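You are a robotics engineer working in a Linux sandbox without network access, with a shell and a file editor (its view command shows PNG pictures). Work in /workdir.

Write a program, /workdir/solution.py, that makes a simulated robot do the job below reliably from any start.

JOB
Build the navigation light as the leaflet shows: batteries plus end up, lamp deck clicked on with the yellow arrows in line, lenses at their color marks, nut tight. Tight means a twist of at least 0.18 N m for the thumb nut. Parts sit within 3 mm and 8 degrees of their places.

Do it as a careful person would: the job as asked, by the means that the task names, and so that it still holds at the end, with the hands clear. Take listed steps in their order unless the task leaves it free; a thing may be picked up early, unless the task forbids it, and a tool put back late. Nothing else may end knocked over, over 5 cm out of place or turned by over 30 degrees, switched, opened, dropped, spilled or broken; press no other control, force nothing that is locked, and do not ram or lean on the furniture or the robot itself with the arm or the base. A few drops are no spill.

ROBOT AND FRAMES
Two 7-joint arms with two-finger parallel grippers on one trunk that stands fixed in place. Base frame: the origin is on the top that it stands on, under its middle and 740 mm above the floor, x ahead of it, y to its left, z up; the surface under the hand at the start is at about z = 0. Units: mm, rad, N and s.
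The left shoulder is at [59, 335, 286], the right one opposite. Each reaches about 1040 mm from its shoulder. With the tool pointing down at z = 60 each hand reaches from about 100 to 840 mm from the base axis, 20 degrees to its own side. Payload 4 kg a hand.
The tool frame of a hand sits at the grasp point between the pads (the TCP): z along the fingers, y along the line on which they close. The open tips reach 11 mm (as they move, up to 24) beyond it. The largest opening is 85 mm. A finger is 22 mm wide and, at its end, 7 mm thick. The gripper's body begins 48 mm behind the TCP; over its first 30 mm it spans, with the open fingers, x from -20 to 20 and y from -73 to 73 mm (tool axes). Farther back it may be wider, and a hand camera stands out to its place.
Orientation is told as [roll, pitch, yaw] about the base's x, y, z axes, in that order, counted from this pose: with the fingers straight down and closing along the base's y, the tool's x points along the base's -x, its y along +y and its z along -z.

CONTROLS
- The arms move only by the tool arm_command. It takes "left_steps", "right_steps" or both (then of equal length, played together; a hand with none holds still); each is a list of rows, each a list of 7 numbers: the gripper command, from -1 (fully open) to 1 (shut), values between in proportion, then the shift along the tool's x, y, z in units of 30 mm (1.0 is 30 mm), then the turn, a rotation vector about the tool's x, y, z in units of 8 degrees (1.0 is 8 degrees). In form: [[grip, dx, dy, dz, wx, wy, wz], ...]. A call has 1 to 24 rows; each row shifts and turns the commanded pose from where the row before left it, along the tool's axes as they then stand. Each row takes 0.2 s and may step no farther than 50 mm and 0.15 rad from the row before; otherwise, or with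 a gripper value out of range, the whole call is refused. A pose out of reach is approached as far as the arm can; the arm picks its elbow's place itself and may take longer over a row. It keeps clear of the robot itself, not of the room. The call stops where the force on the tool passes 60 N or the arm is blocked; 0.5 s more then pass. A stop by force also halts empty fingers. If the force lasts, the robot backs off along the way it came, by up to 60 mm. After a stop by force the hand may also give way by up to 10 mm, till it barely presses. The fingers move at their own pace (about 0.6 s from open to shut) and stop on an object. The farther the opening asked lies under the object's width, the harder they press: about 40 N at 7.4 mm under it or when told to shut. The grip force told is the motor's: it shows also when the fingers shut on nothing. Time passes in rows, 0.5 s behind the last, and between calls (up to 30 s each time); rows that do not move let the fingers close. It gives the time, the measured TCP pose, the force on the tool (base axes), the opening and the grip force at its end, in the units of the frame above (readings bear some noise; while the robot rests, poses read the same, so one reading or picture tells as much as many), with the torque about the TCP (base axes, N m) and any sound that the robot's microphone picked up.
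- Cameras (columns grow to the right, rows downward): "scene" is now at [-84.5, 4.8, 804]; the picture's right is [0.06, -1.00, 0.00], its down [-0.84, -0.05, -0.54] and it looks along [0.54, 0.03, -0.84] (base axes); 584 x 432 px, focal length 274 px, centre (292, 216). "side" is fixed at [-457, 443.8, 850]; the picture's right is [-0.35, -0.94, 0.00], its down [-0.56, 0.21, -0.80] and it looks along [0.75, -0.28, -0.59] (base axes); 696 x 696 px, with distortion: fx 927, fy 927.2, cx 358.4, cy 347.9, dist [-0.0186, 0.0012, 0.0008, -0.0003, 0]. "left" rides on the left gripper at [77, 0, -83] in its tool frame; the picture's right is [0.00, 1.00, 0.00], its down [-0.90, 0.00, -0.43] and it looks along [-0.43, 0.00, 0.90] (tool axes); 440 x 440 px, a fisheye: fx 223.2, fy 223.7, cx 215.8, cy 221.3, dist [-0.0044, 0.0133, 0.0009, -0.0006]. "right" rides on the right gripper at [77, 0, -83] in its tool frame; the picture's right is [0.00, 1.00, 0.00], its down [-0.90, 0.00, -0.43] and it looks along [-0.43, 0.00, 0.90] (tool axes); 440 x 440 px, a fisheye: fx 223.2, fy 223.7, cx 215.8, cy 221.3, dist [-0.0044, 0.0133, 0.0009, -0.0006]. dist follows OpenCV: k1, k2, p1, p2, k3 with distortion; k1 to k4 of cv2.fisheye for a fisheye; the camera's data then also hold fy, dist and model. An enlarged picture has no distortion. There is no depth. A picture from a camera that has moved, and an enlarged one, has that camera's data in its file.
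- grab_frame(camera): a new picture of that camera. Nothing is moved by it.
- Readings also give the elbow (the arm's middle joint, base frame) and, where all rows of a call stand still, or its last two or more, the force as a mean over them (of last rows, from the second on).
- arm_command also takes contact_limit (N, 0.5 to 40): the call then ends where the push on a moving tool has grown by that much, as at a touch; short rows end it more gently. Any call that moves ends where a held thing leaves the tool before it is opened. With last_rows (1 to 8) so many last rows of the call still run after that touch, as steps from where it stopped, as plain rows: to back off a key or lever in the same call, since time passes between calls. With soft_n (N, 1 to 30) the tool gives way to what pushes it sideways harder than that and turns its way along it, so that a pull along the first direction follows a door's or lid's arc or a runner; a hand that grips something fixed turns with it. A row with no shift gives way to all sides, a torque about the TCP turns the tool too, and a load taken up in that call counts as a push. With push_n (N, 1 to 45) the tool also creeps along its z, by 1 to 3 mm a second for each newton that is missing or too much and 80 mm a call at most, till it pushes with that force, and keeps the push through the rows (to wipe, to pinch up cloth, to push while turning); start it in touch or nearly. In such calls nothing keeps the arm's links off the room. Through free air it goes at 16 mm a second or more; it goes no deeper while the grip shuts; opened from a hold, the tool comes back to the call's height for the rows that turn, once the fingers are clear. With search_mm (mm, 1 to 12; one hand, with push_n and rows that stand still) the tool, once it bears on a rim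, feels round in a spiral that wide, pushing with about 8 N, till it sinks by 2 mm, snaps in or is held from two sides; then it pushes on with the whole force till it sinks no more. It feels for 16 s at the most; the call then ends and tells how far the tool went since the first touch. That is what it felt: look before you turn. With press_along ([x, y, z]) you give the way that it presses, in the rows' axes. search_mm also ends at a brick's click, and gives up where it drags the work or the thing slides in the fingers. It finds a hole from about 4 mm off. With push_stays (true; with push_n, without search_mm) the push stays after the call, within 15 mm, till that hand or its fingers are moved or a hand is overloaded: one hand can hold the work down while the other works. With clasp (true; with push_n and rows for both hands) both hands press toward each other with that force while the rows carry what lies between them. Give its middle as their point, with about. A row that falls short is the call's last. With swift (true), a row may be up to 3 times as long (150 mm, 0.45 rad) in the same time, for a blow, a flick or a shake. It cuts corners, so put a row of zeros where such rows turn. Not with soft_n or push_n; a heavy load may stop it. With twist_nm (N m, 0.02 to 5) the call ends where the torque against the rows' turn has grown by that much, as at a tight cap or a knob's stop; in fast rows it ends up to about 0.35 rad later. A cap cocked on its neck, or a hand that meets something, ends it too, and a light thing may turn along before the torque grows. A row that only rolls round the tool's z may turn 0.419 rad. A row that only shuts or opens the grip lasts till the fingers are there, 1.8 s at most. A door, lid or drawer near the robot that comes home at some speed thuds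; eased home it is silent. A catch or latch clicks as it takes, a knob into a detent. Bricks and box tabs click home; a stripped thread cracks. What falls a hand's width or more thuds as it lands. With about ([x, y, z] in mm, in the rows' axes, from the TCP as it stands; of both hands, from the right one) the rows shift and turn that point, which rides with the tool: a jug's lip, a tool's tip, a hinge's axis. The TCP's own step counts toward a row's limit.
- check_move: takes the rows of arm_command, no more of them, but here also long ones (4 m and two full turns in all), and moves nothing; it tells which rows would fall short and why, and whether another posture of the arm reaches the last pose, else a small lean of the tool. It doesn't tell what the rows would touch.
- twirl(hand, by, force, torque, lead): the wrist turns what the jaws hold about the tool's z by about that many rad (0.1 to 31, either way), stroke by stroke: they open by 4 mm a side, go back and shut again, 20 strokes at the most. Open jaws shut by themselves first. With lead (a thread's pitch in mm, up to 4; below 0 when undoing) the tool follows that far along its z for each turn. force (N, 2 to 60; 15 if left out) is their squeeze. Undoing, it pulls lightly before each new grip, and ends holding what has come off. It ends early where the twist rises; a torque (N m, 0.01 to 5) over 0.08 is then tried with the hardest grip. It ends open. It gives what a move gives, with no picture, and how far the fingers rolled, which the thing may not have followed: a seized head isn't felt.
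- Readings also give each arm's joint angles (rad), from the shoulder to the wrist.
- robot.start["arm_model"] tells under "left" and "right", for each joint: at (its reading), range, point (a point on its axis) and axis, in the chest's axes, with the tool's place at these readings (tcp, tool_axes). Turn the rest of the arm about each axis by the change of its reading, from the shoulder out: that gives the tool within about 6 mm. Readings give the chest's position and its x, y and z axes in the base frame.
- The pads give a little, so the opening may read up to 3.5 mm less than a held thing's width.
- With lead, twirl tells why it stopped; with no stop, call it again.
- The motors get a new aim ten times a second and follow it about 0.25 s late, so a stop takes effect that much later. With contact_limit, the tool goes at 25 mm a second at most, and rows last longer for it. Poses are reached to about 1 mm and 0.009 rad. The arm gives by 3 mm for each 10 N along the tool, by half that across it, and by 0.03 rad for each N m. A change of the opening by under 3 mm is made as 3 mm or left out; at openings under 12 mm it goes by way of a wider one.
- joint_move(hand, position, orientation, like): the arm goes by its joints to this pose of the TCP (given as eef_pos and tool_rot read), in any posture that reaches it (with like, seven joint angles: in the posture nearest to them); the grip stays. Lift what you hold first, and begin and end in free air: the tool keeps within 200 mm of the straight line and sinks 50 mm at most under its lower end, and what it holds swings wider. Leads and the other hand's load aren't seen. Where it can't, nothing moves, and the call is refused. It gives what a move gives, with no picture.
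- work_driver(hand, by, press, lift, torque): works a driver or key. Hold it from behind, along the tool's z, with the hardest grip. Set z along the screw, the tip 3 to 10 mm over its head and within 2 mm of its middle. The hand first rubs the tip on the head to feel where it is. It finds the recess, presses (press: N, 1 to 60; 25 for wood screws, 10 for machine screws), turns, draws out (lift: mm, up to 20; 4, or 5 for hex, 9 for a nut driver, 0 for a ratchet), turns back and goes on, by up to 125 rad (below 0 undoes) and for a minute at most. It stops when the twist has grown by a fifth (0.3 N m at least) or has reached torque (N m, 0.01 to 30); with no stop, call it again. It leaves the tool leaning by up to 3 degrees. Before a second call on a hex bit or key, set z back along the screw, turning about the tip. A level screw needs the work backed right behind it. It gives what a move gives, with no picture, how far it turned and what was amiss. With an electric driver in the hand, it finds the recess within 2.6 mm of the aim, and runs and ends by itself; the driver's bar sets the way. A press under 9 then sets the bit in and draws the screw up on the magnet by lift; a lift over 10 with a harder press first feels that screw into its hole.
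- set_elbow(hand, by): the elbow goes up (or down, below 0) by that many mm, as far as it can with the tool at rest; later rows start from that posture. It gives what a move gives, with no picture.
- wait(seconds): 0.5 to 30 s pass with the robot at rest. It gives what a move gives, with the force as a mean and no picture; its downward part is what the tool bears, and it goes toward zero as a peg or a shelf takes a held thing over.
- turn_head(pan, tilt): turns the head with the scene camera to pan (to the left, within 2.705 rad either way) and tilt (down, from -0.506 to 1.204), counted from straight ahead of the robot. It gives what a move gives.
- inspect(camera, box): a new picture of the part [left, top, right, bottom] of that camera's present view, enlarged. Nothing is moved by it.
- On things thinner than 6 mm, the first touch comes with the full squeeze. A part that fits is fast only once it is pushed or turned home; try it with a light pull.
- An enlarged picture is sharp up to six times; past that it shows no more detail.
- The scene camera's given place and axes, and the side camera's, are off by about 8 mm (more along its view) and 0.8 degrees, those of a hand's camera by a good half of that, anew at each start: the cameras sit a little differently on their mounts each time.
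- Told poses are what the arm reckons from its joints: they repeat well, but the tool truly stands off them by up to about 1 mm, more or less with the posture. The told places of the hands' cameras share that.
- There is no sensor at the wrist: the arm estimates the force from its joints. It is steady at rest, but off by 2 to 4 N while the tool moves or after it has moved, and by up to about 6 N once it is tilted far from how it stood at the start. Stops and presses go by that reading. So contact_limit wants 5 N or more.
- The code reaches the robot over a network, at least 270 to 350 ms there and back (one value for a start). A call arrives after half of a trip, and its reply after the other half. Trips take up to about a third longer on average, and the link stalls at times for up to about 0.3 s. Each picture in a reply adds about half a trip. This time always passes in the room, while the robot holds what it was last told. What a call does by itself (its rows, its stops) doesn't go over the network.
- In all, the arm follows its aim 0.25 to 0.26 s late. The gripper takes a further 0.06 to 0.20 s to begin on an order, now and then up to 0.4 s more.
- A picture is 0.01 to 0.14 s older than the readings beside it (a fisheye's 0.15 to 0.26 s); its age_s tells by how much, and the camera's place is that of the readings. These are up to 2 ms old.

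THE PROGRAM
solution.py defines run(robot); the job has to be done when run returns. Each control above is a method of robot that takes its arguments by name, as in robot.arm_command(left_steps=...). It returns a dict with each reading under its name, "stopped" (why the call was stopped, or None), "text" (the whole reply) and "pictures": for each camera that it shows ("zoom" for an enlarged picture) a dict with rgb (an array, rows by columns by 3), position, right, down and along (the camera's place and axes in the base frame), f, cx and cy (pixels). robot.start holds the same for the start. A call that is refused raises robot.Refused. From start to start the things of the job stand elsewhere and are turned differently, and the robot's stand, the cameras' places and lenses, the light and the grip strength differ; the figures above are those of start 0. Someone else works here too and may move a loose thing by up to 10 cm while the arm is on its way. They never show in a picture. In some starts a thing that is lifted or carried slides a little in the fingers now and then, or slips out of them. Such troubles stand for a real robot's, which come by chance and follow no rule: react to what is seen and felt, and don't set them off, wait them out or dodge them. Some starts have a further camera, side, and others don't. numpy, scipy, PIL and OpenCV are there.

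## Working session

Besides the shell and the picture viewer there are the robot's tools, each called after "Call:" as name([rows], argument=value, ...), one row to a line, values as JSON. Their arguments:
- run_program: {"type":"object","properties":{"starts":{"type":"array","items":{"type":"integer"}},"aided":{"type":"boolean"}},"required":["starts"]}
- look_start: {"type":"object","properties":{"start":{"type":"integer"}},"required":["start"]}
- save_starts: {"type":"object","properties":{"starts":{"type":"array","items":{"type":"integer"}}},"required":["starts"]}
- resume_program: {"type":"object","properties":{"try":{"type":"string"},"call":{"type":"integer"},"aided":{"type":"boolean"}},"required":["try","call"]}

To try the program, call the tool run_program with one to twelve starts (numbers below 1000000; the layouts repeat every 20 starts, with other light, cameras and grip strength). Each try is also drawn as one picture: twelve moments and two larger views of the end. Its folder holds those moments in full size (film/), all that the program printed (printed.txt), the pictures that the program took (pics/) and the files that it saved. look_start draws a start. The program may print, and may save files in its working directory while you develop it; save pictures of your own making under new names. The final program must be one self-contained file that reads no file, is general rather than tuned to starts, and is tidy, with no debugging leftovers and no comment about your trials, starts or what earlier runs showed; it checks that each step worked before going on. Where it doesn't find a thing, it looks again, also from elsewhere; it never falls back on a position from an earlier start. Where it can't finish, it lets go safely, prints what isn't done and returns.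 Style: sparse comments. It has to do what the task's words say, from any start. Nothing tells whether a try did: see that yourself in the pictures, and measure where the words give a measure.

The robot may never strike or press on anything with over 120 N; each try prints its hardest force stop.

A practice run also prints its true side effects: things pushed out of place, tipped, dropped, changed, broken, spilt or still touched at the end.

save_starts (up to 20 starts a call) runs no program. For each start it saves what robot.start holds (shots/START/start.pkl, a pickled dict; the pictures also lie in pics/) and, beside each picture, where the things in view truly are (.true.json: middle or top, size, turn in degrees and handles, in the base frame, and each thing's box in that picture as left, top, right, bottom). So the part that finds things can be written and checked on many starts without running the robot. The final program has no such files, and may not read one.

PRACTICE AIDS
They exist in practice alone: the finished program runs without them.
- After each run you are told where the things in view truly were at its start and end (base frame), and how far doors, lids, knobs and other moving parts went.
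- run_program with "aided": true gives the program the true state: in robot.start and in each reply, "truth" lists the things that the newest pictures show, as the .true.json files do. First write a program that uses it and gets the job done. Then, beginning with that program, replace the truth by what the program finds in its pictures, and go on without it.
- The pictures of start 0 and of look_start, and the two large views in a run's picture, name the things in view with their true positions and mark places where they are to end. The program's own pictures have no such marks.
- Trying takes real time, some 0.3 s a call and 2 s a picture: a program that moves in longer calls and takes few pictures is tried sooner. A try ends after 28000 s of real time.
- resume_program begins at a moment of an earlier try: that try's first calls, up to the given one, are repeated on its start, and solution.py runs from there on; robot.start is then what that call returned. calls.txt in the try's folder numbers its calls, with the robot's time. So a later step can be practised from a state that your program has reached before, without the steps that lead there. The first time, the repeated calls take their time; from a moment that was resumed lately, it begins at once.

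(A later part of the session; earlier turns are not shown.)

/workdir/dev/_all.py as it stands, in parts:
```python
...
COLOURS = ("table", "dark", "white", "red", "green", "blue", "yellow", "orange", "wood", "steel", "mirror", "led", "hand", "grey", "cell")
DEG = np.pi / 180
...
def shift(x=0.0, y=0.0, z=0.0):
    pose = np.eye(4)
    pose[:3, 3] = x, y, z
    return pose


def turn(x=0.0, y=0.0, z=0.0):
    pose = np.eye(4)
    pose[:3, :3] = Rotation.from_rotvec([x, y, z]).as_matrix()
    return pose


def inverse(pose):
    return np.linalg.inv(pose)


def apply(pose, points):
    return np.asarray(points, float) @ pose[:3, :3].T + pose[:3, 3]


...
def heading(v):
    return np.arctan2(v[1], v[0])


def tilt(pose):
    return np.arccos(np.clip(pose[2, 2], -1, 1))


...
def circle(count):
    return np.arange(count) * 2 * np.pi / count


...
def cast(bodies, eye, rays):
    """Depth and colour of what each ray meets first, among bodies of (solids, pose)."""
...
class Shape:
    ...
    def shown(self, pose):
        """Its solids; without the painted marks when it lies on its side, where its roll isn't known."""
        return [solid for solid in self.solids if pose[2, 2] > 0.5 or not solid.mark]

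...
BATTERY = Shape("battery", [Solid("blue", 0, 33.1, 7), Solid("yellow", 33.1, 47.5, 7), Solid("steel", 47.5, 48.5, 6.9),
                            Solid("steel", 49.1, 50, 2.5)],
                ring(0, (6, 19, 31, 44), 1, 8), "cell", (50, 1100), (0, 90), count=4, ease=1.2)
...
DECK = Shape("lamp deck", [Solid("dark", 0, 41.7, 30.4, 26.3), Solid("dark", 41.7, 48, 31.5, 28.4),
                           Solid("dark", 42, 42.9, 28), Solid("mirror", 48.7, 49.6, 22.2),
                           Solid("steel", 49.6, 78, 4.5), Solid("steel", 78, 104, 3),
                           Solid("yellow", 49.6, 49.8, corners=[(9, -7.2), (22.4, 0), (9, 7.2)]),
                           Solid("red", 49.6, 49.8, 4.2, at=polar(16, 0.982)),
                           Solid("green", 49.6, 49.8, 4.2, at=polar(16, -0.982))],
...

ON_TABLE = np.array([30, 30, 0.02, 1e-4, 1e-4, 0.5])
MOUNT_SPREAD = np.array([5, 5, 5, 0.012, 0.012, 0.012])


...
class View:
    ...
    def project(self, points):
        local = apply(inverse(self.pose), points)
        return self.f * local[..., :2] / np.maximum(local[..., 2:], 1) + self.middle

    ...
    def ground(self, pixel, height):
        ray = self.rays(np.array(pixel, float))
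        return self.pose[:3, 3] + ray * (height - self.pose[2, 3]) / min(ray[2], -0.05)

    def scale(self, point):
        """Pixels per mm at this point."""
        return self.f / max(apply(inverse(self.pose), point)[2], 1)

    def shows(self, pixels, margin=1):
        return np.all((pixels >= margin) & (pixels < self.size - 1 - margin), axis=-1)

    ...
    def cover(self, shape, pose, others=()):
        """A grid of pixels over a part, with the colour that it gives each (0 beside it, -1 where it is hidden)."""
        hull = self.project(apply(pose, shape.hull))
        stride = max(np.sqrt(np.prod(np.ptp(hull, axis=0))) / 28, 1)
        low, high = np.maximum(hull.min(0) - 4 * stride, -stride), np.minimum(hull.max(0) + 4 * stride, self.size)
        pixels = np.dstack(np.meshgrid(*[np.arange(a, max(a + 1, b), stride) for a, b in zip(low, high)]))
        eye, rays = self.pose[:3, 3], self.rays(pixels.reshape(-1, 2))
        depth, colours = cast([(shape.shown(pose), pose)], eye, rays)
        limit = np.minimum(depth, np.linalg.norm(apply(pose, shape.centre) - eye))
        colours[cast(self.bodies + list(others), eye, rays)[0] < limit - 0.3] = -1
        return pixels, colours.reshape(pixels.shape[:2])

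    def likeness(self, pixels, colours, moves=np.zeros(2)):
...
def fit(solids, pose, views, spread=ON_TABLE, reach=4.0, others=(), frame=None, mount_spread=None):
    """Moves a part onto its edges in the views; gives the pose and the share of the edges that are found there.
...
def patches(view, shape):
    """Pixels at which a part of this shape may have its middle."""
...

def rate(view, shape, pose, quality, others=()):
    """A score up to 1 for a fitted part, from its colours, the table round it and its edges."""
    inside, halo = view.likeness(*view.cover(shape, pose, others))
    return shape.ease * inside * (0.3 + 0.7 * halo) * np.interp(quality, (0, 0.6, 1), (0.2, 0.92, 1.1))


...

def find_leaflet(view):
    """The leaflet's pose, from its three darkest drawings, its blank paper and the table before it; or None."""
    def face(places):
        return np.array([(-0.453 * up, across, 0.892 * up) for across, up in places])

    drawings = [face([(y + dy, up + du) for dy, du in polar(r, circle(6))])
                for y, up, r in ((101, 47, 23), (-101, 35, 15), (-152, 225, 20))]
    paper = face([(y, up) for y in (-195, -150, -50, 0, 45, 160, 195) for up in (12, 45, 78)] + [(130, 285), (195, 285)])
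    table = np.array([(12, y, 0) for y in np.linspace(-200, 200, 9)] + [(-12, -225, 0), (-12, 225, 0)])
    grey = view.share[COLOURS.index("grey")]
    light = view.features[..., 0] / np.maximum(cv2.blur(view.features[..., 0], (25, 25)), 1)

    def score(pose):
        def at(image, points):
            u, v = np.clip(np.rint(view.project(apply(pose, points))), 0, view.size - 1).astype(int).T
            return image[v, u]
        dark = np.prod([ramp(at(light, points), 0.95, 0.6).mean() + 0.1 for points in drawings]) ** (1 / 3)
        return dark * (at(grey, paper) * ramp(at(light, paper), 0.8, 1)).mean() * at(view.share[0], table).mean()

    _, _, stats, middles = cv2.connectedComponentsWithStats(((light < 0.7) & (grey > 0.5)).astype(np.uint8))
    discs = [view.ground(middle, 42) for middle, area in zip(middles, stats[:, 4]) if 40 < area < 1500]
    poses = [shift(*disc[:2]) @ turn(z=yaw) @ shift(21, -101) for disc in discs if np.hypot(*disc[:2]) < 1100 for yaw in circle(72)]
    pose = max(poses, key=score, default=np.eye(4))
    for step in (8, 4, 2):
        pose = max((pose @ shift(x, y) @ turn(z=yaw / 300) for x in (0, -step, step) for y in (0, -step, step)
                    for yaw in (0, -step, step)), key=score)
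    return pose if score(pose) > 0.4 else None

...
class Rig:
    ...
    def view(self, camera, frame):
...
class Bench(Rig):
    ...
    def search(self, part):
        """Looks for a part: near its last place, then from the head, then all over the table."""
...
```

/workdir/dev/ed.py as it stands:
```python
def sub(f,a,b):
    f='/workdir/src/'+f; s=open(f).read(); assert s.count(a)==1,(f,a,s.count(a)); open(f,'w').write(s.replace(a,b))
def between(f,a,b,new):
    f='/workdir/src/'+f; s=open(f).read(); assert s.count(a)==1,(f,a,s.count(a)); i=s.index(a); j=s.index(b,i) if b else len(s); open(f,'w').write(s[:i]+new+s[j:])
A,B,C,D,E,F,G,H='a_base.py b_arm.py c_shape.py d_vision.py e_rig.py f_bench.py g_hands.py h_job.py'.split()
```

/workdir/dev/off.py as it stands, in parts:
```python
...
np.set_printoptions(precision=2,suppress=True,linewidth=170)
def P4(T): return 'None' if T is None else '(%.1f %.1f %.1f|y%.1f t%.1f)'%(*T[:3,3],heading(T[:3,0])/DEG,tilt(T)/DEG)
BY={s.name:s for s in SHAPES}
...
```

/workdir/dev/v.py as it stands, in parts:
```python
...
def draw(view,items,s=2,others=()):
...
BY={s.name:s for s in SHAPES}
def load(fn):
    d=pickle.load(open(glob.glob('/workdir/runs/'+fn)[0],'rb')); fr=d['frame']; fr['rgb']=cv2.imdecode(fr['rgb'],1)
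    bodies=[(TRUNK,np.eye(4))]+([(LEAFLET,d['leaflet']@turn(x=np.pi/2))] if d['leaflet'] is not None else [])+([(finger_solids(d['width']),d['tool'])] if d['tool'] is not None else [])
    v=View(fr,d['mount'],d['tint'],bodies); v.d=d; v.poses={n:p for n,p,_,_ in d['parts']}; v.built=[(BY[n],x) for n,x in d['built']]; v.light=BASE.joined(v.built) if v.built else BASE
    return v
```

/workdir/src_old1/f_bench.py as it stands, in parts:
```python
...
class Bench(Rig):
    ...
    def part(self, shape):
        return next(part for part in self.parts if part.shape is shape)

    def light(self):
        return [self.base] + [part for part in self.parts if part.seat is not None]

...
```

```bash
cd /workdir; for r in 123 126; do n=$(grep -n DROP runs/044_start$r/log.txt | tail -1 | cut -d: -f1); tail -n +$n runs/044_start$r/log.txt | grep -v '^  #' | cut -c1-170 | head -40; echo; done; ls runs/044_start123/v*.pkl | tail -50 | xargs -n1 basename | tr '\n' ' '; echo; ls runs/044_start126/v*.pkl | tail -100 | xargs -n1 basename | tr '\n' ' '
```

```text
DROP green lens [268.77  30.95 175.49] 155.23592562795756
SETBACK the green lens slipped (test)
search green lens [268.77  30.95 175.49]
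   seen red lens 1.01 (369.5 54.5 -0.0|y-163.5 t0.0) was (369.5 54.5 -0.0|y-167.3 t0.0)
   seen lid 0.89 (264.2 -249.4 -0.0|y-0.0 t0.0) was (264.3 -249.1 -0.0|y-0.0 t0.0)
   seen thumb nut 0.87 (347.1 -105.0 -0.0|y-0.0 t0.0) was (347.1 -105.0 -0.0|y-0.0 t0.0)
   seen cell block 0.86 (313.4 217.4 -0.0|y90.5 t0.0) was (313.3 217.4 -0.0|y90.5 t0.0)
   seen base 0.59 (145.3 126.3 -0.0|y102.0 t0.0) was (145.5 125.4 -0.0|y98.7 t0.0)
   seen green lens 0.49 (161.1 98.4 -0.0|y-94.6 t0.0) was None
   measure green lens 0.47 (160.2 98.6 0.0|y-93.7 t0.0) was (161.1 98.4 -0.0|y-94.6 t0.0) 
pick green lens left False cost 4.78 tool (172.2 73.1 44.3|y175.4 t35.0) goal (254.3 3.6 0.0|y-60.0 t0.0)
   measure green lens 0.42 (160.6 100.5 -0.0|y-101.7 t0.0) was (161.1 98.4 -0.0|y-94.6 t0.0) 
search green lens [159.42  77.03  17.9 ]
   seen green lens 0.48 (156.5 106.6 -15.3|y-79.9 t90.0) was None
   measure green lens 0.40 (157.1 106.0 -15.3|y-80.5 t90.0) was (156.5 106.6 -15.3|y-79.9 t90.0) 
SETBACK no hand reaches the green lens
search green lens [162.08  89.63   6.14]
   seen red lens 1.01 (369.5 54.5 -0.0|y-163.4 t0.0) was (369.5 54.5 -0.0|y-163.5 t0.0)
   seen lid 0.90 (264.2 -249.3 -0.0|y-0.0 t0.0) was (264.2 -249.4 -0.0|y-0.0 t0.0)
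   seen thumb nut 0.87 (347.1 -105.0 -0.0|y-0.0 t0.0) was (347.1 -105.0 -0.0|y-0.0 t0.0)
   seen cell block 0.86 (313.4 217.4 -0.0|y90.5 t0.0) was (313.4 217.4 -0.0|y90.5 t0.0)
   seen base 0.59 (145.3 126.3 -0.0|y102.0 t0.0) was (145.3 126.3 -0.0|y102.0 t0.0)
   seen green lens 0.52 (156.8 101.3 0.0|y-83.2 t0.0) was None
   measure green lens 0.57 (144.3 56.7 -0.0|y51.2 t0.0) was (156.8 101.3 0.0|y-83.2 t0.0) 
pick green lens left False cost 3.26 tool (164.8 71.5 45.2|y141.2 t18.0) goal (283.6 -25.7 0.0|y150.0 t0.0)
   measure green lens 0.35 (168.3 49.8 -0.0|y96.2 t0.0) was (144.3 56.7 -0.0|y51.2 t0.0) 
search green lens [157.75  73.43  17.9 ]
   seen green lens 0.55 (167.6 72.7 -15.3|y-69.4 t90.0) was None
   measure green lens 0.41 (167.7 72.3 -15.3|y-63.2 t90.0) was (167.6 72.7 -15.3|y-69.4 t90.0) 
SETBACK no hand reaches the green lens
search green lens [162.08  89.74   6.14]
   seen red lens 1.01 (369.5 54.5 -0.0|y-163.5 t0.0) was (369.5 54.5 -0.0|y-163.4 t0.0)
   seen lid 0.88 (264.3 -249.5 -0.0|y-0.0 t0.0) was (264.2 -249.3 -0.0|y-0.0 t0.0)
   seen thumb nut 0.87 (347.1 -105.1 -0.0|y0.0 t0.0) was (347.1 -105.0 -0.0|y-0.0 t0.0)
   seen cell block 0.86 (313.4 217.4 -0.0|y90.5 t0.0) was (313.4 217.4 -0.0|y90.5 t0.0)
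   seen base 0.58 (145.3 126.3 -0.0|y101.9 t0.0) was (145.3 126.3 -0.0|y102.0 t0.0)
   seen green lens 0.65 (158.6 100.7 0.0|y-87.0 t0.0) was None
   measure green lens 0.72 (157.5 101.0 0.0|y-84.9 t0.0) was (158.6 100.7 0.0|y-87.0 t0.0) 
pick green lens left False cost 4.07 tool (160.8 64.3 30.7|y95.1 t45.0) goal (246.4 -4.3 0.0|y-30.0 t0.0)
   measure green lens 0.36 (173.7 51.5 0.0|y134.0 t0.0) was (157.5 101.0 0.0|y-84.9 t0.0) 

DROP seal ring [ 286.32 -121.13   93.17] 51.609685891953156
SETBACK the seal ring slipped (test)
search seal ring [ 286.32 -121.13   93.17]
   seen green lens 0.93 (453.5 56.4 -0.0|y-81.5 t0.0) was (453.8 56.4 -0.0|y-78.7 t0.0)
   seen red lens 0.93 (218.2 214.0 -0.0|y62.5 t0.0) was (218.3 213.9 -0.0|y63.1 t0.0)
   seen white lens 0.86 (89.3 255.3 -0.0|y-52.5 t0.0) was (89.4 255.4 -0.0|y-52.7 t0.0)
   seen thumb nut 0.86 (234.4 -373.5 -0.0|y-0.0 t0.0) was (234.0 -373.9 -0.0|y-0.0 t0.0)
   seen cell block 0.77 (367.2 114.1 -0.0|y90.2 t0.0) was (367.2 114.2 -0.0|y-89.9 t0.0)
   seen lid 0.72 (412.1 -340.0 -0.0|y0.0 t0.0) was (412.2 -339.9 -0.0|y-0.0 t0.0)
   seen lamp ring 0.70 (145.6 -244.8 -0.0|y-0.0 t0.0) was (145.7 -244.6 -0.0|y-0.0 t0.0)
   seen base 0.67 (335.9 -115.2 -0.0|y168.9 t0.0) was (337.8 -116.9 -0.0|y169.5 t0.0)
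   seen lamp deck 0.57 (119.8 -201.0 30.4|y61.3 t88.5) was (123.1 -202.4 30.4|y60.5 t88.5)
SETBACK the seal ring is nowhere to be seen
search seal ring [ 286.32 -121.13   93.17]
   seen green lens 0.95 (453.0 56.4 -0.0|y-81.5 t0.0) was (453.5 56.4 -0.0|y-81.5 t0.0)
   seen red lens 0.90 (218.3 214.0 -0.0|y62.4 t0.0) was (218.2 214.0 -0.0|y62.5 t0.0)
   seen white lens 0.89 (89.4 255.3 -0.0|y-52.4 t0.0) was (89.3 255.3 -0.0|y-52.5 t0.0)
   seen thumb nut 0.86 (234.4 -373.5 -0.0|y-0.0 t0.0) was (234.4 -373.5 -0.0|y-0.0 t0.0)
   seen cell block 0.78 (367.2 114.1 -0.0|y-89.8 t0.0) was (367.2 114.1 -0.0|y90.2 t0.0)
   seen lid 0.70 (412.1 -339.9 -0.0|y0.0 t0.0) was (412.1 -340.0 -0.0|y0.0 t0.0)
   seen lamp ring 0.67 (145.6 -244.7 -0.0|y-0.0 t0.0) was (145.6 -244.8 -0.0|y-0.0 t0.0)
   seen base 0.67 (335.9 -115.2 -0.0|y168.8 t0.0) was (335.9 -115.2 -0.0|y168.9 t0.0)
   seen lamp deck 0.56 (118.8 -200.1 30.4|y60.3 t88.5) was (119.8 -201.0 30.4|y61.3 t88.5)
   seen seal ring 0.48 (293.4 -142.8 0.0|y0.0 t0.0) was None
   measure seal ring 0.29 (293.2 -142.9 0.0|y0.0 t0.0) was (293.4 -142.8 0.0|y0.0 t0.0) 
pick seal ring left True cost 2.05 tool (279.9 -166.3 26.5|y-30.0 t0.0) goal (335.9 -115.2 24.2|y168.8 t0.0)
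   measure seal ring 0.22 (293.3 -142.3 0.0|y0.0 t0.0) was (293.4 -142.8 0.0|y0.0 t0.0) 
search seal ring [ 293.42 -142.8     4.  ]
   seen green lens 0.96 (453.4 56.4 -0.0|y-81.3 t0.0) was (453.0 56.4 -0.0|y-81.5 t0.0)
   seen red lens 0.91 (218.3 214.0 -0.0|y62.5 t0.0) was (218.3 214.0 -0.0|y62.4 t0.0)
   seen white lens 0.86 (89.4 255.3 -0.0|y-52.5 t0.0) was (89.4 255.3 -0.0|y-52.4 t0.0)
   seen thumb nut 0.85 (234.6 -373.7 -0.0|y-0.0 t0.0) was (234.4 -373.5 -0.0|y-0.0 t0.0)
   seen cell block 0.77 (367.2 114.1 -0.0|y90.2 t0.0) was (367.2 114.1 -0.0|y-89.8 t0.0)
   seen lid 0.74 (412.0 -340.5 -0.0|y-0.0 t0.0) was (412.1 -339.9 -0.0|y0.0 t0.0)
   seen lamp ring 0.69 (145.9 -244.5 -0.0|y-0.0 t0.0) was (145.6 -244.7 -0.0|y-0.0 t0.0)
   seen base 0.66 (335.9 -115.2 -0.0|y168.7 t0.0) was (335.9 -115.2 -0.0|y168.8 t0.0)
   seen lamp deck 0.61 (119.7 -200.7 30.4|y61.0 t88.5) was (118.8 -200.1 30.4|y60.3 t88.5)
   seen seal ring 0.48 (293.0 -142.4 0.0|y0.0 t0.0) was None
   measure seal ring 0.29 (293.2 -142.7 0.0|y0.0 t0.0) was (293.0 -142.4 0.0|y0.0 t0.0) 
pick seal ring left True cost 1.99 tool (279.4 -165.9 26.5|y-30.0 t0.0) goal (335.9 -115.2 24.2|y168.7 t0.0)

v525_scene.pkl v526_scene.pkl v527_scene.pkl v528_scene.pkl v530_left.pkl v532_left.pkl v534_left.pkl v537_right.pkl v539_right.pkl v541_right.pkl v543_right.pkl v545_right.pkl v548_left.pkl v550_left.pkl v552_left.pkl v555_left.pkl v558_left.pkl v563_right.pkl v566_right.pkl v568_right.pkl v572_scene.pkl v573_scene.pkl v574_scene.pkl v575_scene.pkl v576_scene.pkl v577_scene.pkl v578_scene.pkl v579_scene.pkl v580_scene.pkl v581_scene.pkl v582_scene.pkl v583_scene.pkl v584_scene.pkl v585_scene.pkl v586_scene.pkl v587_scene.pkl v589_left.pkl v591_left.pkl v593_left.pkl v596_right.pkl v598_right.pkl v600_right.pkl v602_right.pkl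 v604_right.pkl v607_left.pkl v609_left.pkl v611_left.pkl v614_left.pkl v617_left.pkl v622_right.pkl 
v320_scene.pkl v321_scene.pkl v322_scene.pkl v323_scene.pkl v324_scene.pkl v325_scene.pkl v326_scene.pkl v327_scene.pkl v328_scene.pkl v329_scene.pkl v330_scene.pkl v331_scene.pkl v332_scene.pkl v333_scene.pkl v334_scene.pkl v336_left.pkl v338_left.pkl v340_left.pkl v341_left.pkl v344_left.pkl v346_left.pkl v348_left.pkl v352_scene.pkl v353_scene.pkl v354_scene.pkl v355_scene.pkl v356_scene.pkl v357_scene.pkl v358_scene.pkl v359_scene.pkl v360_scene.pkl v361_scene.pkl v362_scene.pkl v363_scene.pkl v364_scene.pkl v365_scene.pkl v366_scene.pkl v367_scene.pkl v369_left.pkl v371_left.pkl v373_left.pkl v374_left.pkl v377_left.pkl v379_left.pkl v381_left.pkl v385_scene.pkl v386_scene.pkl v387_scene.pkl v388_scene.pkl v389_scene.pkl v390_scene.pkl v391_scene.pkl v392_scene.pkl v393_scene.pkl v394_scene.pkl v395_scene.pkl v396_scene.pkl v397_scene.pkl v398_scene.pkl v399_scene.pkl v400_scene.pkl v402_left.pkl v404_left.pkl v406_left.pkl v407_left.pkl v410_left.pkl v412_left.pkl v414_left.pkl v418_scene.pkl v419_scene.pkl v420_scene.pkl v421_scene.pkl v422_scene.pkl v423_scene.pkl v424_scene.pkl v425_scene.pkl v426_scene.pkl v427_scene.pkl v428_scene.pkl v429_scene.pkl v430_scene.pkl v431_scene.pkl v432_scene.pkl v433_scene.pkl v435_left.pkl v437_left.pkl v439_left.pkl v443_right.pkl v446_right.pkl v448_right.pkl v450_right.pkl v452_right.pkl v455_left.pkl v457_left.pkl v459_left.pkl v462_left.pkl v465_left.pkl v467_left.pkl v470_left.pkl v475_right.pkl 
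```

```bash
cd /workdir; python - <<'X'
import pickle,glob,cv2,numpy as np
ims=[]
for r,vs in (('123',(530,532,563,566,568,589)),('126',(336,338,340,341,344,346))):
    for v in vs:
        d=pickle.load(open(glob.glob(f'runs/044_start{r}/v{v}_*.pkl')[0],'rb')); im=cv2.imdecode(d['frame']['rgb'],1)[...,::-1].copy()
        im=cv2.resize(im,(400,400)); cv2.putText(im,f'{r}:{v}',(5,20),0,.7,(0,255,255),2); ims.append(im)
cv2.imwrite('m.png',np.vstack([np.hstack(ims[i:i+4]) for i in (0,4,8)]))
X
```

```text
(no output)
```

View /workdir/m.png

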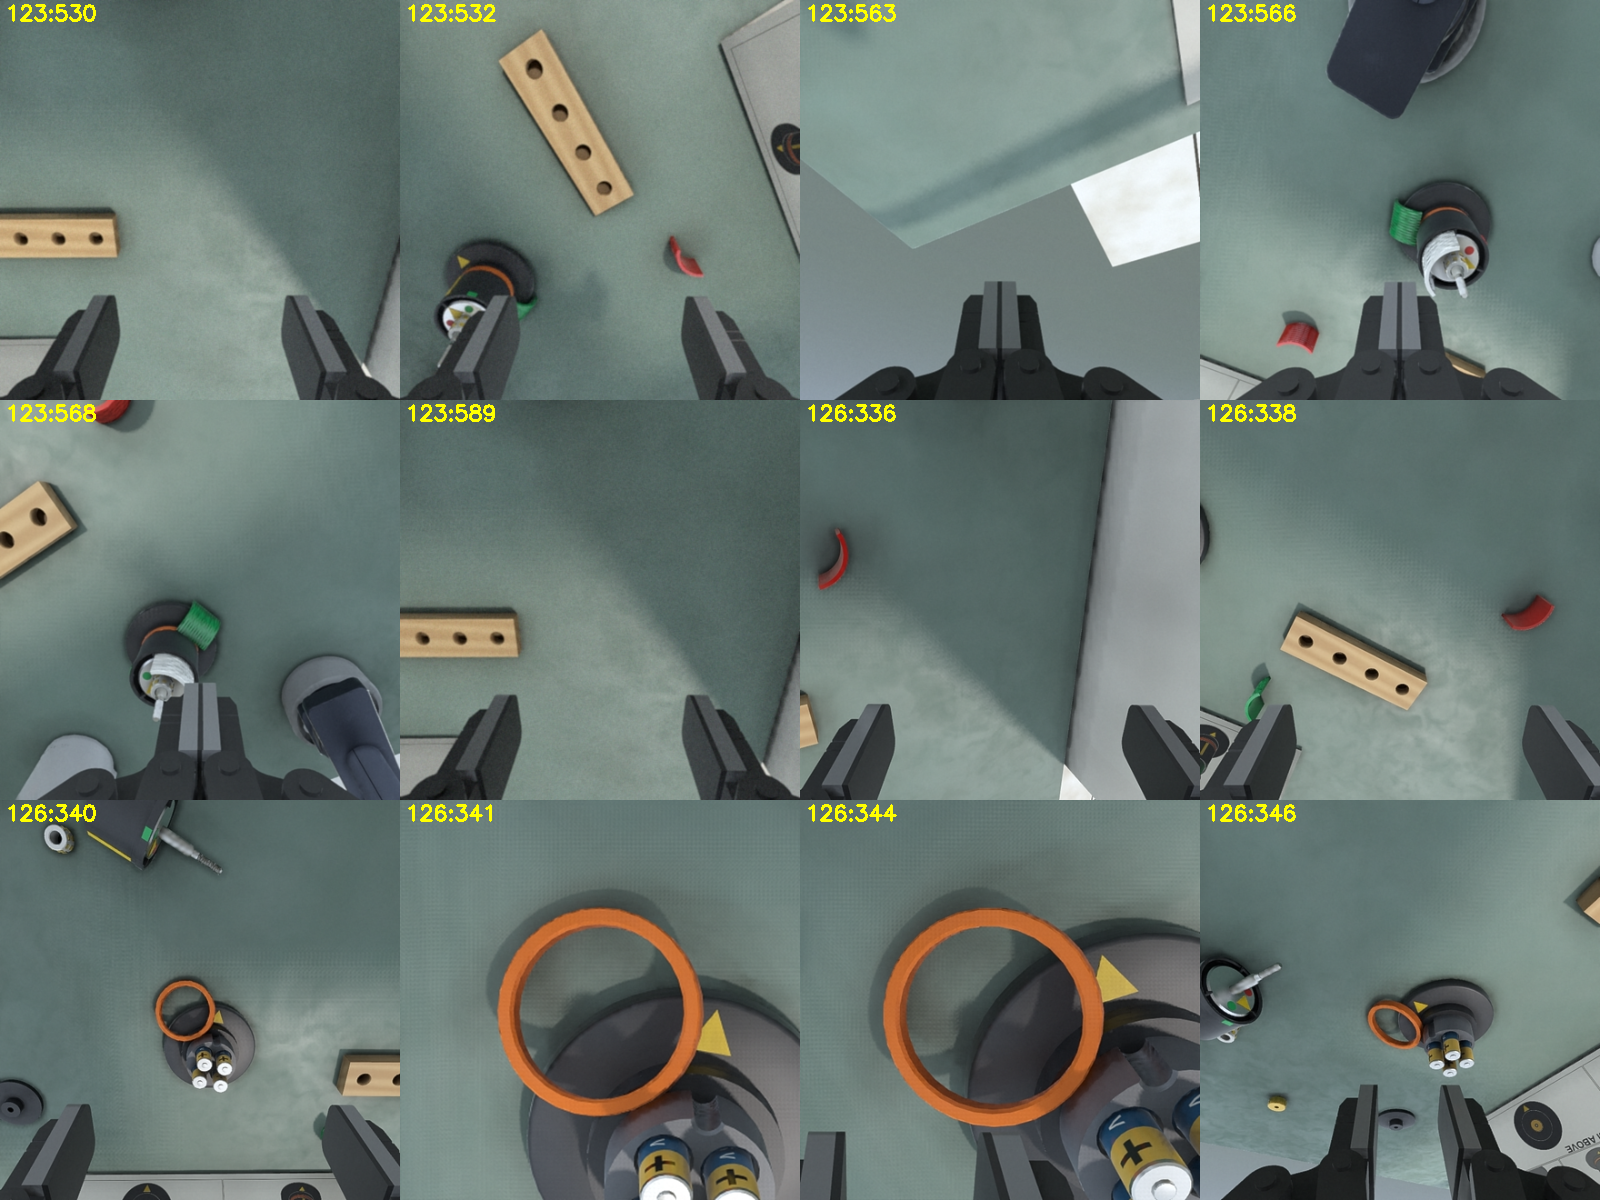

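```bash
cd /workdir; python - <<'X'
import glob,re,numpy as np
n=0
for f in sorted(glob.glob('runs/0*/log.txt')):
    L=open(f).read().splitlines(); n+=1
    base=None
    for i,l in enumerate(L):
        m=re.search(r'measure base \S+ \((\S+) (\S+)',l)
        if m: base=np.array([float(m[1]),float(m[2])])
        if 'slipped out of the hand' in l and 'SETBACK' in l:
            j=max(k for k in range(i) if L[k].startswith('pick ')) if any(x.startswith('pick ') for x in L[:i]) else 0
            calls=[x for x in L[j:i] if x.startswith('  #')]
            g=[k for k,x in enumerate(calls) if re.search(r'w[\d.]+/(\d+)',x) and float(re.search(r'w[\d.]+/([\d.]+)',x)[1])>20 and float(re.search(r' w([\d.]+)/',x)[1])>2]
            if not g: continue
            t=lambda x: float(re.search(r'\[([\d.]+)\]',x)[1]); p=lambda x: np.array(eval(re.search(r' p(\[.*?\])',x)[1]))
            print(f[5:-8],l[12:-25],'calls after grip',len(calls)-1-g[0],'dt %.1f'%(t(calls[-1])-t(calls[g[0]])),calls[-1].split()[2],'moved %.0f'%np.linalg.norm((p(calls[-1])-p(calls[g[0]]))[:2]),'z %.0f'%p(calls[-1])[2],'to base %.0f'%(np.linalg.norm(p(calls[-1])[:2]-base) if base is not None else -1))
print(n)
X
```

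```text
022_start27 batter calls after grip 2 dt 3.4 joint moved 44 z 133 to base 351
023_start27 thumb nu calls after grip 2 dt 3.7 joint moved 109 z 139 to base 138
026_start22 thumb nu calls after grip 2 dt 3.6 joint moved 94 z 122 to base 318
032_start25 lamp dec calls after grip 1 dt 1.8 arm_c moved 1 z 147 to base 336
033_start48 lamp dec calls after grip 1 dt 1.8 arm_c moved 0 z 147 to base 406
033_start51 thumb nu calls after grip 2 dt 3.6 joint moved 122 z 142 to base 195
033_start58 lamp dec calls after grip 1 dt 1.6 arm_c moved 1 z 156 to base 135
033_start58 white len calls after grip 2 dt 2.7 joint moved 0 z 120 to base 259
033_start58 green len calls after grip 1 dt 1.7 arm_c moved 0 z 120 to base 479
038_start48 white len calls after grip 2 dt 5.7 joint moved 169 z 177 to base 128
038_start48 red len calls after grip 1 dt 1.6 arm_c moved 0 z 122 to base 174
038_start55 batter calls after grip 3 dt 9.0 arm_c moved 88 z 131 to base 20
039_start55 batter calls after grip 3 dt 9.0 arm_c moved 88 z 131 to base 19
040_start55 batter calls after grip 2 dt 4.8 joint moved 47 z 149 to base 120
041_start25 thumb nu calls after grip 2 dt 4.5 joint moved 255 z 158 to base -1
042_start100 batter calls after grip 2 dt 4.9 joint moved 243 z 142 to base 234
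042_start100 white len calls after grip 1 dt 1.6 arm_c moved 0 z 122 to base 273
042_start100 green len calls after grip 2 dt 5.0 joint moved 198 z 172 to base 117
042_start100 thumb nu calls after grip 1 dt 1.5 arm_c moved 1 z 102 to base 393
042_start102 batter calls after grip 2 dt 5.0 joint moved 385 z 151 to base 12
042_start102 batter calls after grip 2 dt 2.5 joint moved 1 z 95 to base 255
042_start103 green len calls after grip 2 dt 4.6 joint moved 9 z 129 to base 190
043_start118 thumb nu calls after grip 1 dt 2.0 arm_c moved 0 z 143 to base 118
043_start120 red len calls after grip 2 dt 4.8 joint moved 101 z 164 to base 160
043_start120 thumb nu calls after grip 1 dt 1.4 arm_c moved 1 z 93 to base 395
044_start114 white len calls after grip 3 dt 12.7 joint moved 71 z 205 to base 189
044_start126 batter calls after grip 3 dt 10.1 arm_c moved 340 z 149 to base 19
044_start127 white len calls after grip 1 dt 1.4 arm_c moved 2 z 74 to base 115
044_start127 white len calls after grip 1 dt 1.4 arm_c moved 2 z 62 to base 231
044_start128 batter calls after grip 2 dt 3.5 joint moved 11 z 133 to base 178
91
```

```bash
cd /workdir; ls runs/044_start126 | grep -v '^[ov][0-9]\|^state'; grep -n "seen green\|measure green\|^  #" runs/044_start123/log.txt | grep -B1 "green" | tail -60 | cut -c1-130
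```

```text
calls.txt
film
film.png
log.txt
pics
printed.txt
solution.py
4:  #4 [9.4] joint r  p[510.6, -329.1, 643.3] r[0.742, -0.3, -1.258] F[-0.8, -0.6, 1.2] Tz0.08 w85.2/0.1  
6:   seen green lens 1.07 (322.3 6.6 -0.0|y-156.8 t0.0) was None
--
465:  #395 [778.3] arm_c r  p[298.9, 3.2, 135.3] r[-0.003, -0.002, 1.976] F[0.1, 2.6, 0.8] Tz0.14 w23.6/0.0  
466:   measure green lens 1.03 (327.0 9.8 0.0|y-159.3 t0.0) was (321.6 12.6 -0.0|y-156.8 t0.0) 
--
487:  #430 [853.1] joint l  p[322.6, 169.0, 250.2] r[0.0, 0.0, -2.093] F[0.3, 0.8, 0.1] Tz0.11 w0.0/29.0  
488:   seen green lens 0.49 (161.1 98.4 -0.0|y-94.6 t0.0) was None
489:   measure green lens 0.47 (160.2 98.6 0.0|y-93.7 t0.0) was (161.1 98.4 -0.0|y-94.6 t0.0) 
--
492:  #434 [861.3] arm_c l  p[220.8, 69.3, 113.8] r[0.0, -0.611, 3.065] F[-0.8, -1.0, 1.2] Tz0.17 w24.8/0.0  
493:   measure green lens 0.42 (160.6 100.5 -0.0|y-101.7 t0.0) was (161.1 98.4 -0.0|y-94.6 t0.0) 
--
496:  #438 [875.4] joint l  p[136.9, 37.9, 249.6] r[0.0, -0.002, 1.047] F[1.2, 0.3, 1.8] Tz0.3 w24.8/0.1  
497:   seen green lens 0.48 (156.5 106.6 -15.3|y-79.9 t90.0) was None
498:   measure green lens 0.40 (157.1 106.0 -15.3|y-80.5 t90.0) was (156.5 106.6 -15.3|y-79.9 t90.0) 
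--
510:  #466 [929.3] joint l  p[322.7, 168.7, 249.9] r[0.002, -0.003, -2.093] F[-0.5, 1.1, 0.7] Tz0.1 w24.8/0.0  
511:   seen green lens 0.52 (156.8 101.3 0.0|y-83.2 t0.0) was None
512:   measure green lens 0.57 (144.3 56.7 -0.0|y51.2 t0.0) was (156.8 101.3 0.0|y-83.2 t0.0) 
--
515:  #470 [937.9] arm_c l  p[185.3, 54.8, 126.5] r[-0.002, -0.314, 2.468] F[0.0, -1.9, 0.5] Tz0.04 w24.8/0.0  
516:   measure green lens 0.35 (168.3 49.8 -0.0|y96.2 t0.0) was (144.3 56.7 -0.0|y51.2 t0.0) 
518:  #472 [943.0] joint l  p[135.6, 34.7, 250.0] r[0.003, 0.0, 1.045] F[0.1, 0.0, -1.4] Tz0.04 w24.8/0.0  
519:   seen green lens 0.55 (167.6 72.7 -15.3|y-69.4 t90.0) was None
520:   measure green lens 0.41 (167.7 72.3 -15.3|y-63.2 t90.0) was (167.6 72.7 -15.3|y-69.4 t90.0) 
--
532:  #500 [996.4] joint l  p[322.5, 169.1, 249.8] r[0.004, -0.002, -2.096] F[0.0, -0.4, 1.3] Tz0.25 w24.8/0.0  
533:   seen green lens 0.65 (158.6 100.7 0.0|y-87.0 t0.0) was None
534:   measure green lens 0.72 (157.5 101.0 0.0|y-84.9 t0.0) was (158.6 100.7 0.0|y-87.0 t0.0) 
--
537:  #504 [1005.5] arm_c l  p[166.2, 4.3, 91.1] r[0.002, -0.787, 1.66] F[0.2, -2.4, 2.2] Tz0.27 w62.0/0.0  
538:   measure green lens 0.36 (173.7 51.5 0.0|y134.0 t0.0) was (157.5 101.0 0.0|y-84.9 t0.0) 
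```

```bash
cd /workdir; cp -r src /workdir/dev/src_before_prop; cd dev; python - <<'X'
from ed import *
sub(D,'''ON_TABLE = np.array([30, 30, 0.02, 1e-4, 1e-4, 0.5])
''','''ON_TABLE = np.array([30, 30, 0.02, 1e-4, 1e-4, 0.5])
ON_SKIRT = np.array([3, 3, 0.7, 0.06, 0.06, 0.2])
''')
sub(D,'''        """A grid of pixels over a part, with the colour that it gives each (0 beside it, -1 where it is hidden)."""''',
'''        """A grid of pixels over a part, with the colour that it gives each (0 on the table, -1 where that tells nothing)."""''')
sub(D,'''        limit = np.minimum(depth, np.linalg.norm(apply(pose, shape.centre) - eye))
        colours[cast(self.bodies + list(others), eye, rays)[0] < limit - 0.3] = -1
''','''        limit = np.minimum(depth, np.linalg.norm(apply(pose, shape.centre) - eye))
        behind, backdrop = cast(others, eye, rays)
        colours[(behind < depth - 0.3) | ((backdrop == colours) & (colours > 0)) | (cast(self.bodies, eye, rays)[0] < limit - 0.3)] = -1
''')
between(D,'def rate(view, shape, pose, quality, others=()):','def find_leaflet(view):','''def propped(shape, pose, base):
    """The pose in which a part lies with one side up on the base's skirt; None if it does not reach over that."""
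    if base is None or np.linalg.norm((apply(pose, shape.hull) - base[:3, 3])[:, :2], axis=1).min() > 48:
        return None
    middle, poses = apply(pose, shape.centre), []
    frame = shift(*middle) @ turn(z=heading(middle - base[:3, 3]))
    for pitch in range(-16, 32, 2):
        tipped = frame @ turn(y=pitch * DEG) @ inverse(frame) @ pose
        hull = apply(tipped, shape.hull) - base[:3, 3]
        poses.append(shift(z=(np.interp(np.hypot(*hull.T[:2]), (30.5, 49.9, 50.9), (15.8, 10, 0)) - hull[:, 2]).max()) @ tipped)
    return min(poses, key=lambda tipped: apply(tipped, shape.centre)[2])


def rest_fit(view, shape, pose, reach, others, base=None):
    """Fits a resting part. Gives a score up to 1, from its colours, the table round it and its edges, and the pose."""
    def fitted(start, spread, reach):
        return fit(shape.shown(start), start, [view], spread, reach, others, shift(*apply(start, shape.centre)))

    pose, quality = fitted(pose, ON_TABLE, reach)
    for _ in range(2):
        tipped = propped(shape, pose, base)
        if tipped is not None:
            pose, quality = fitted(tipped, ON_SKIRT, 2.7)
    inside, halo = view.likeness(*view.cover(shape, pose, others))
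    return shape.ease * inside * (0.3 + 0.7 * halo) * np.interp(quality, (0, 0.6, 1), (0.2, 0.92, 1.1)), pose


def detect(view, shape, anyhow=False, others=(), base=None):
    """Parts of a shape on the table, as (score, pose). With anyhow, also those that do not stand as they should."""
    found = []
    rests = shape.rests if anyhow or shape is DECK else shape.rests[:1]
    keys = [COLOURS.index(colour) for colour in ("blue", "yellow")] if shape is BATTERY else range(1, len(COLOURS))
    steps = 6 if shape.pieces else 2
    nearby = np.mgrid[-steps:steps + 1, -steps:steps + 1].reshape(2, -1).T * min(0.12 * shape.size, 5)
    for middle in patches(view, shape):
        guesses = []
        for rest in rests:
            for yaw in circle(shape.turns if abs(rest[2, 2]) > 0.9 else 24):
                pose = shift(*view.ground(middle, apply(rest, shape.centre)[2])[:2]) @ turn(z=yaw) @ rest
                tipped = propped(shape, pose, base)
                pose = pose if tipped is None else tipped
                height = apply(pose, shape.centre)[2]
                pixels, colours = view.cover(shape, pose, others)
                weights = np.isin(colours, keys).astype(np.uint8)
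                if weights.any():
                    if shape.key == "dark":
                        weights = cv2.distanceTransform(np.pad(weights, 1), cv2.DIST_L2, 5)[1:-1, 1:-1] ** 4
                    moves = middle - np.tensordot(weights / weights.sum(), pixels) + nearby * view.scale(pose[:3, 3])
                    inside, halo = view.likeness(pixels, colours, moves)
                    scores = inside * (0.3 + 0.7 * halo)
                    move = view.ground(middle + moves[np.argmax(scores)], height) - view.ground(middle, height)
                    guesses.append((scores.max(), shift(*move) @ pose))
        best = (0, None)
        for likeness, pose in sorted(guesses, key=lambda guess: -guess[0])[:4]:
            if likeness > 0.3 and best[0] < 0.85:
                score, pose = rest_fit(view, shape, pose, 5.5, others, base)
                if view.shows(view.project(apply(pose, shape.hull))).mean() > 0.75:
                    usual = 1 if tilt(pose) < 0.3 or shape is DECK else 0.9
                    best = max(best, (usual * score, pose), key=lambda guess: guess[0])
        if best[0] > 0.3:
            found.append(best)
    return found


''')
X
cat > p1.py <<'X'
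from v import *
def P4(T): return '(%.1f %.1f %.1f|y%.1f t%.1f)'%(*T[:3,3],heading(T[:3,0])/DEG,tilt(T)/DEG)
ims=[]
for r,name,vs in (('123','green lens',(431,432,435,439,440,467,468,471,473,474,501,502,505,566,568)),('126','seal ring',(340,341,344,346,348))):
    for n in vs:
        try: v=load(f'044_start{r}/v{n}_*.pkl')
        except IndexError: continue
        base=v.poses['base']; sh=BY[name]; oth=[(v.light.solids,base)]; t=time.time()
        f=detect(v,sh,True,oth,base)
        print(r,n,[(round(float(s),2),apply(p,sh.centre).round(1),p[2,:3].round(2)) for s,p in f],'%.1fs'%(time.time()-t))
        im=draw(v,[(sh.solids,p,'%.2f'%s) for s,p in f],2,oth); c=np.clip(v.project(base[:3,3])*2,220,660).astype(int)
        im=im[c[1]-220:c[1]+220,c[0]-220:c[0]+220] if v.scale(base[:3,3])<1.6 else im
        im=cv2.resize(im,(380,380)); cv2.putText(im,f'{r}:{n}',(5,20),0,.7,(0,255,255),2); ims.append(im)
while len(ims)%5: ims.append(ims[0]*0)
cv2.imwrite('/workdir/m.png',np.vstack([np.hstack(ims[i:i+5]) for i in range(0,len(ims),5)]))
X
python p1.py
```

```text
123 431 [(0.43, array([147.1,  77.8,  13.5]), array([-0.9 , -0.11,  0.42]))] 1.5s
123 432 [(0.45, array([147.5,  78.4,  13.5]), array([-0.9 , -0.09,  0.42]))] 0.8s
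123 435 [(0.55, array([170.3,  81.3,  28.5]), array([-0.14, -0.31,  0.94]))] 0.9s
123 439 [(0.6, array([157.9,  88. ,  14.4]), array([ 0.9 , -0.04,  0.44]))] 0.8s
123 440 [(0.79, array([158.2,  89.4,  14.3]), array([ 0.91, -0.41, -0.02]))] 0.9s
123 467 [(0.7, array([147.4,  71.7,  14. ]), array([ 0.95, -0.27, -0.15]))] 1.6s
123 468 [(0.59, array([144.9,  72.2,  14. ]), array([0.95, 0.27, 0.15]))] 0.8s
123 471 [(0.51, array([149.8,  79.8,  14.2]), array([ 0.93, -0.11, -0.35]))] 0.8s
123 473 [(0.65, array([159.9,  89. ,  14.4]), array([ 0.9 , -0.04,  0.43]))] 0.8s
123 474 [(0.43, array([157.7,  78.6,  29.2]), array([-0.22,  0.2 ,  0.95]))] 0.8s
123 501 [(0.73, array([145.9,  71.4,  13.9]), array([ 0.95, -0.26, -0.15]))] 1.5s
123 502 [(0.65, array([144.9,  71.4,  13.8]), array([0.95, 0.27, 0.14]))] 0.8s
123 505 [(0.35, array([165.8,  43.2,  29.6]), array([0.07, 0.27, 0.96]))] 0.7s
123 566 [(0.6, array([162.4,  89.9,  14.7]), array([ 0.9 , -0.07,  0.43]))] 0.8s
123 568 [(0.74, array([154.1,  88.6,  14.3]), array([ 0.91, -0.4 ,  0.03]))] 0.8s
126 340 [(0.81, array([ 291.3, -142.6,   13.6]), array([0.28, 0.17, 0.94]))] 0.1s
126 341 [(0.88, array([ 291. , -142.7,   13.6]), array([0.3 , 0.2 , 0.93]))] 0.1s
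126 344 [(0.84, array([ 290.9, -142. ,   14.1]), array([0.28, 0.21, 0.94]))] 0.1s
126 346 [(0.77, array([ 291.8, -146.8,   13.3]), array([0.28, 0.24, 0.93]))] 0.1s
126 348 [(0.79, array([ 291.2, -143.2,   13.1]), array([0.27, 0.18, 0.94]))] 0.1s
```

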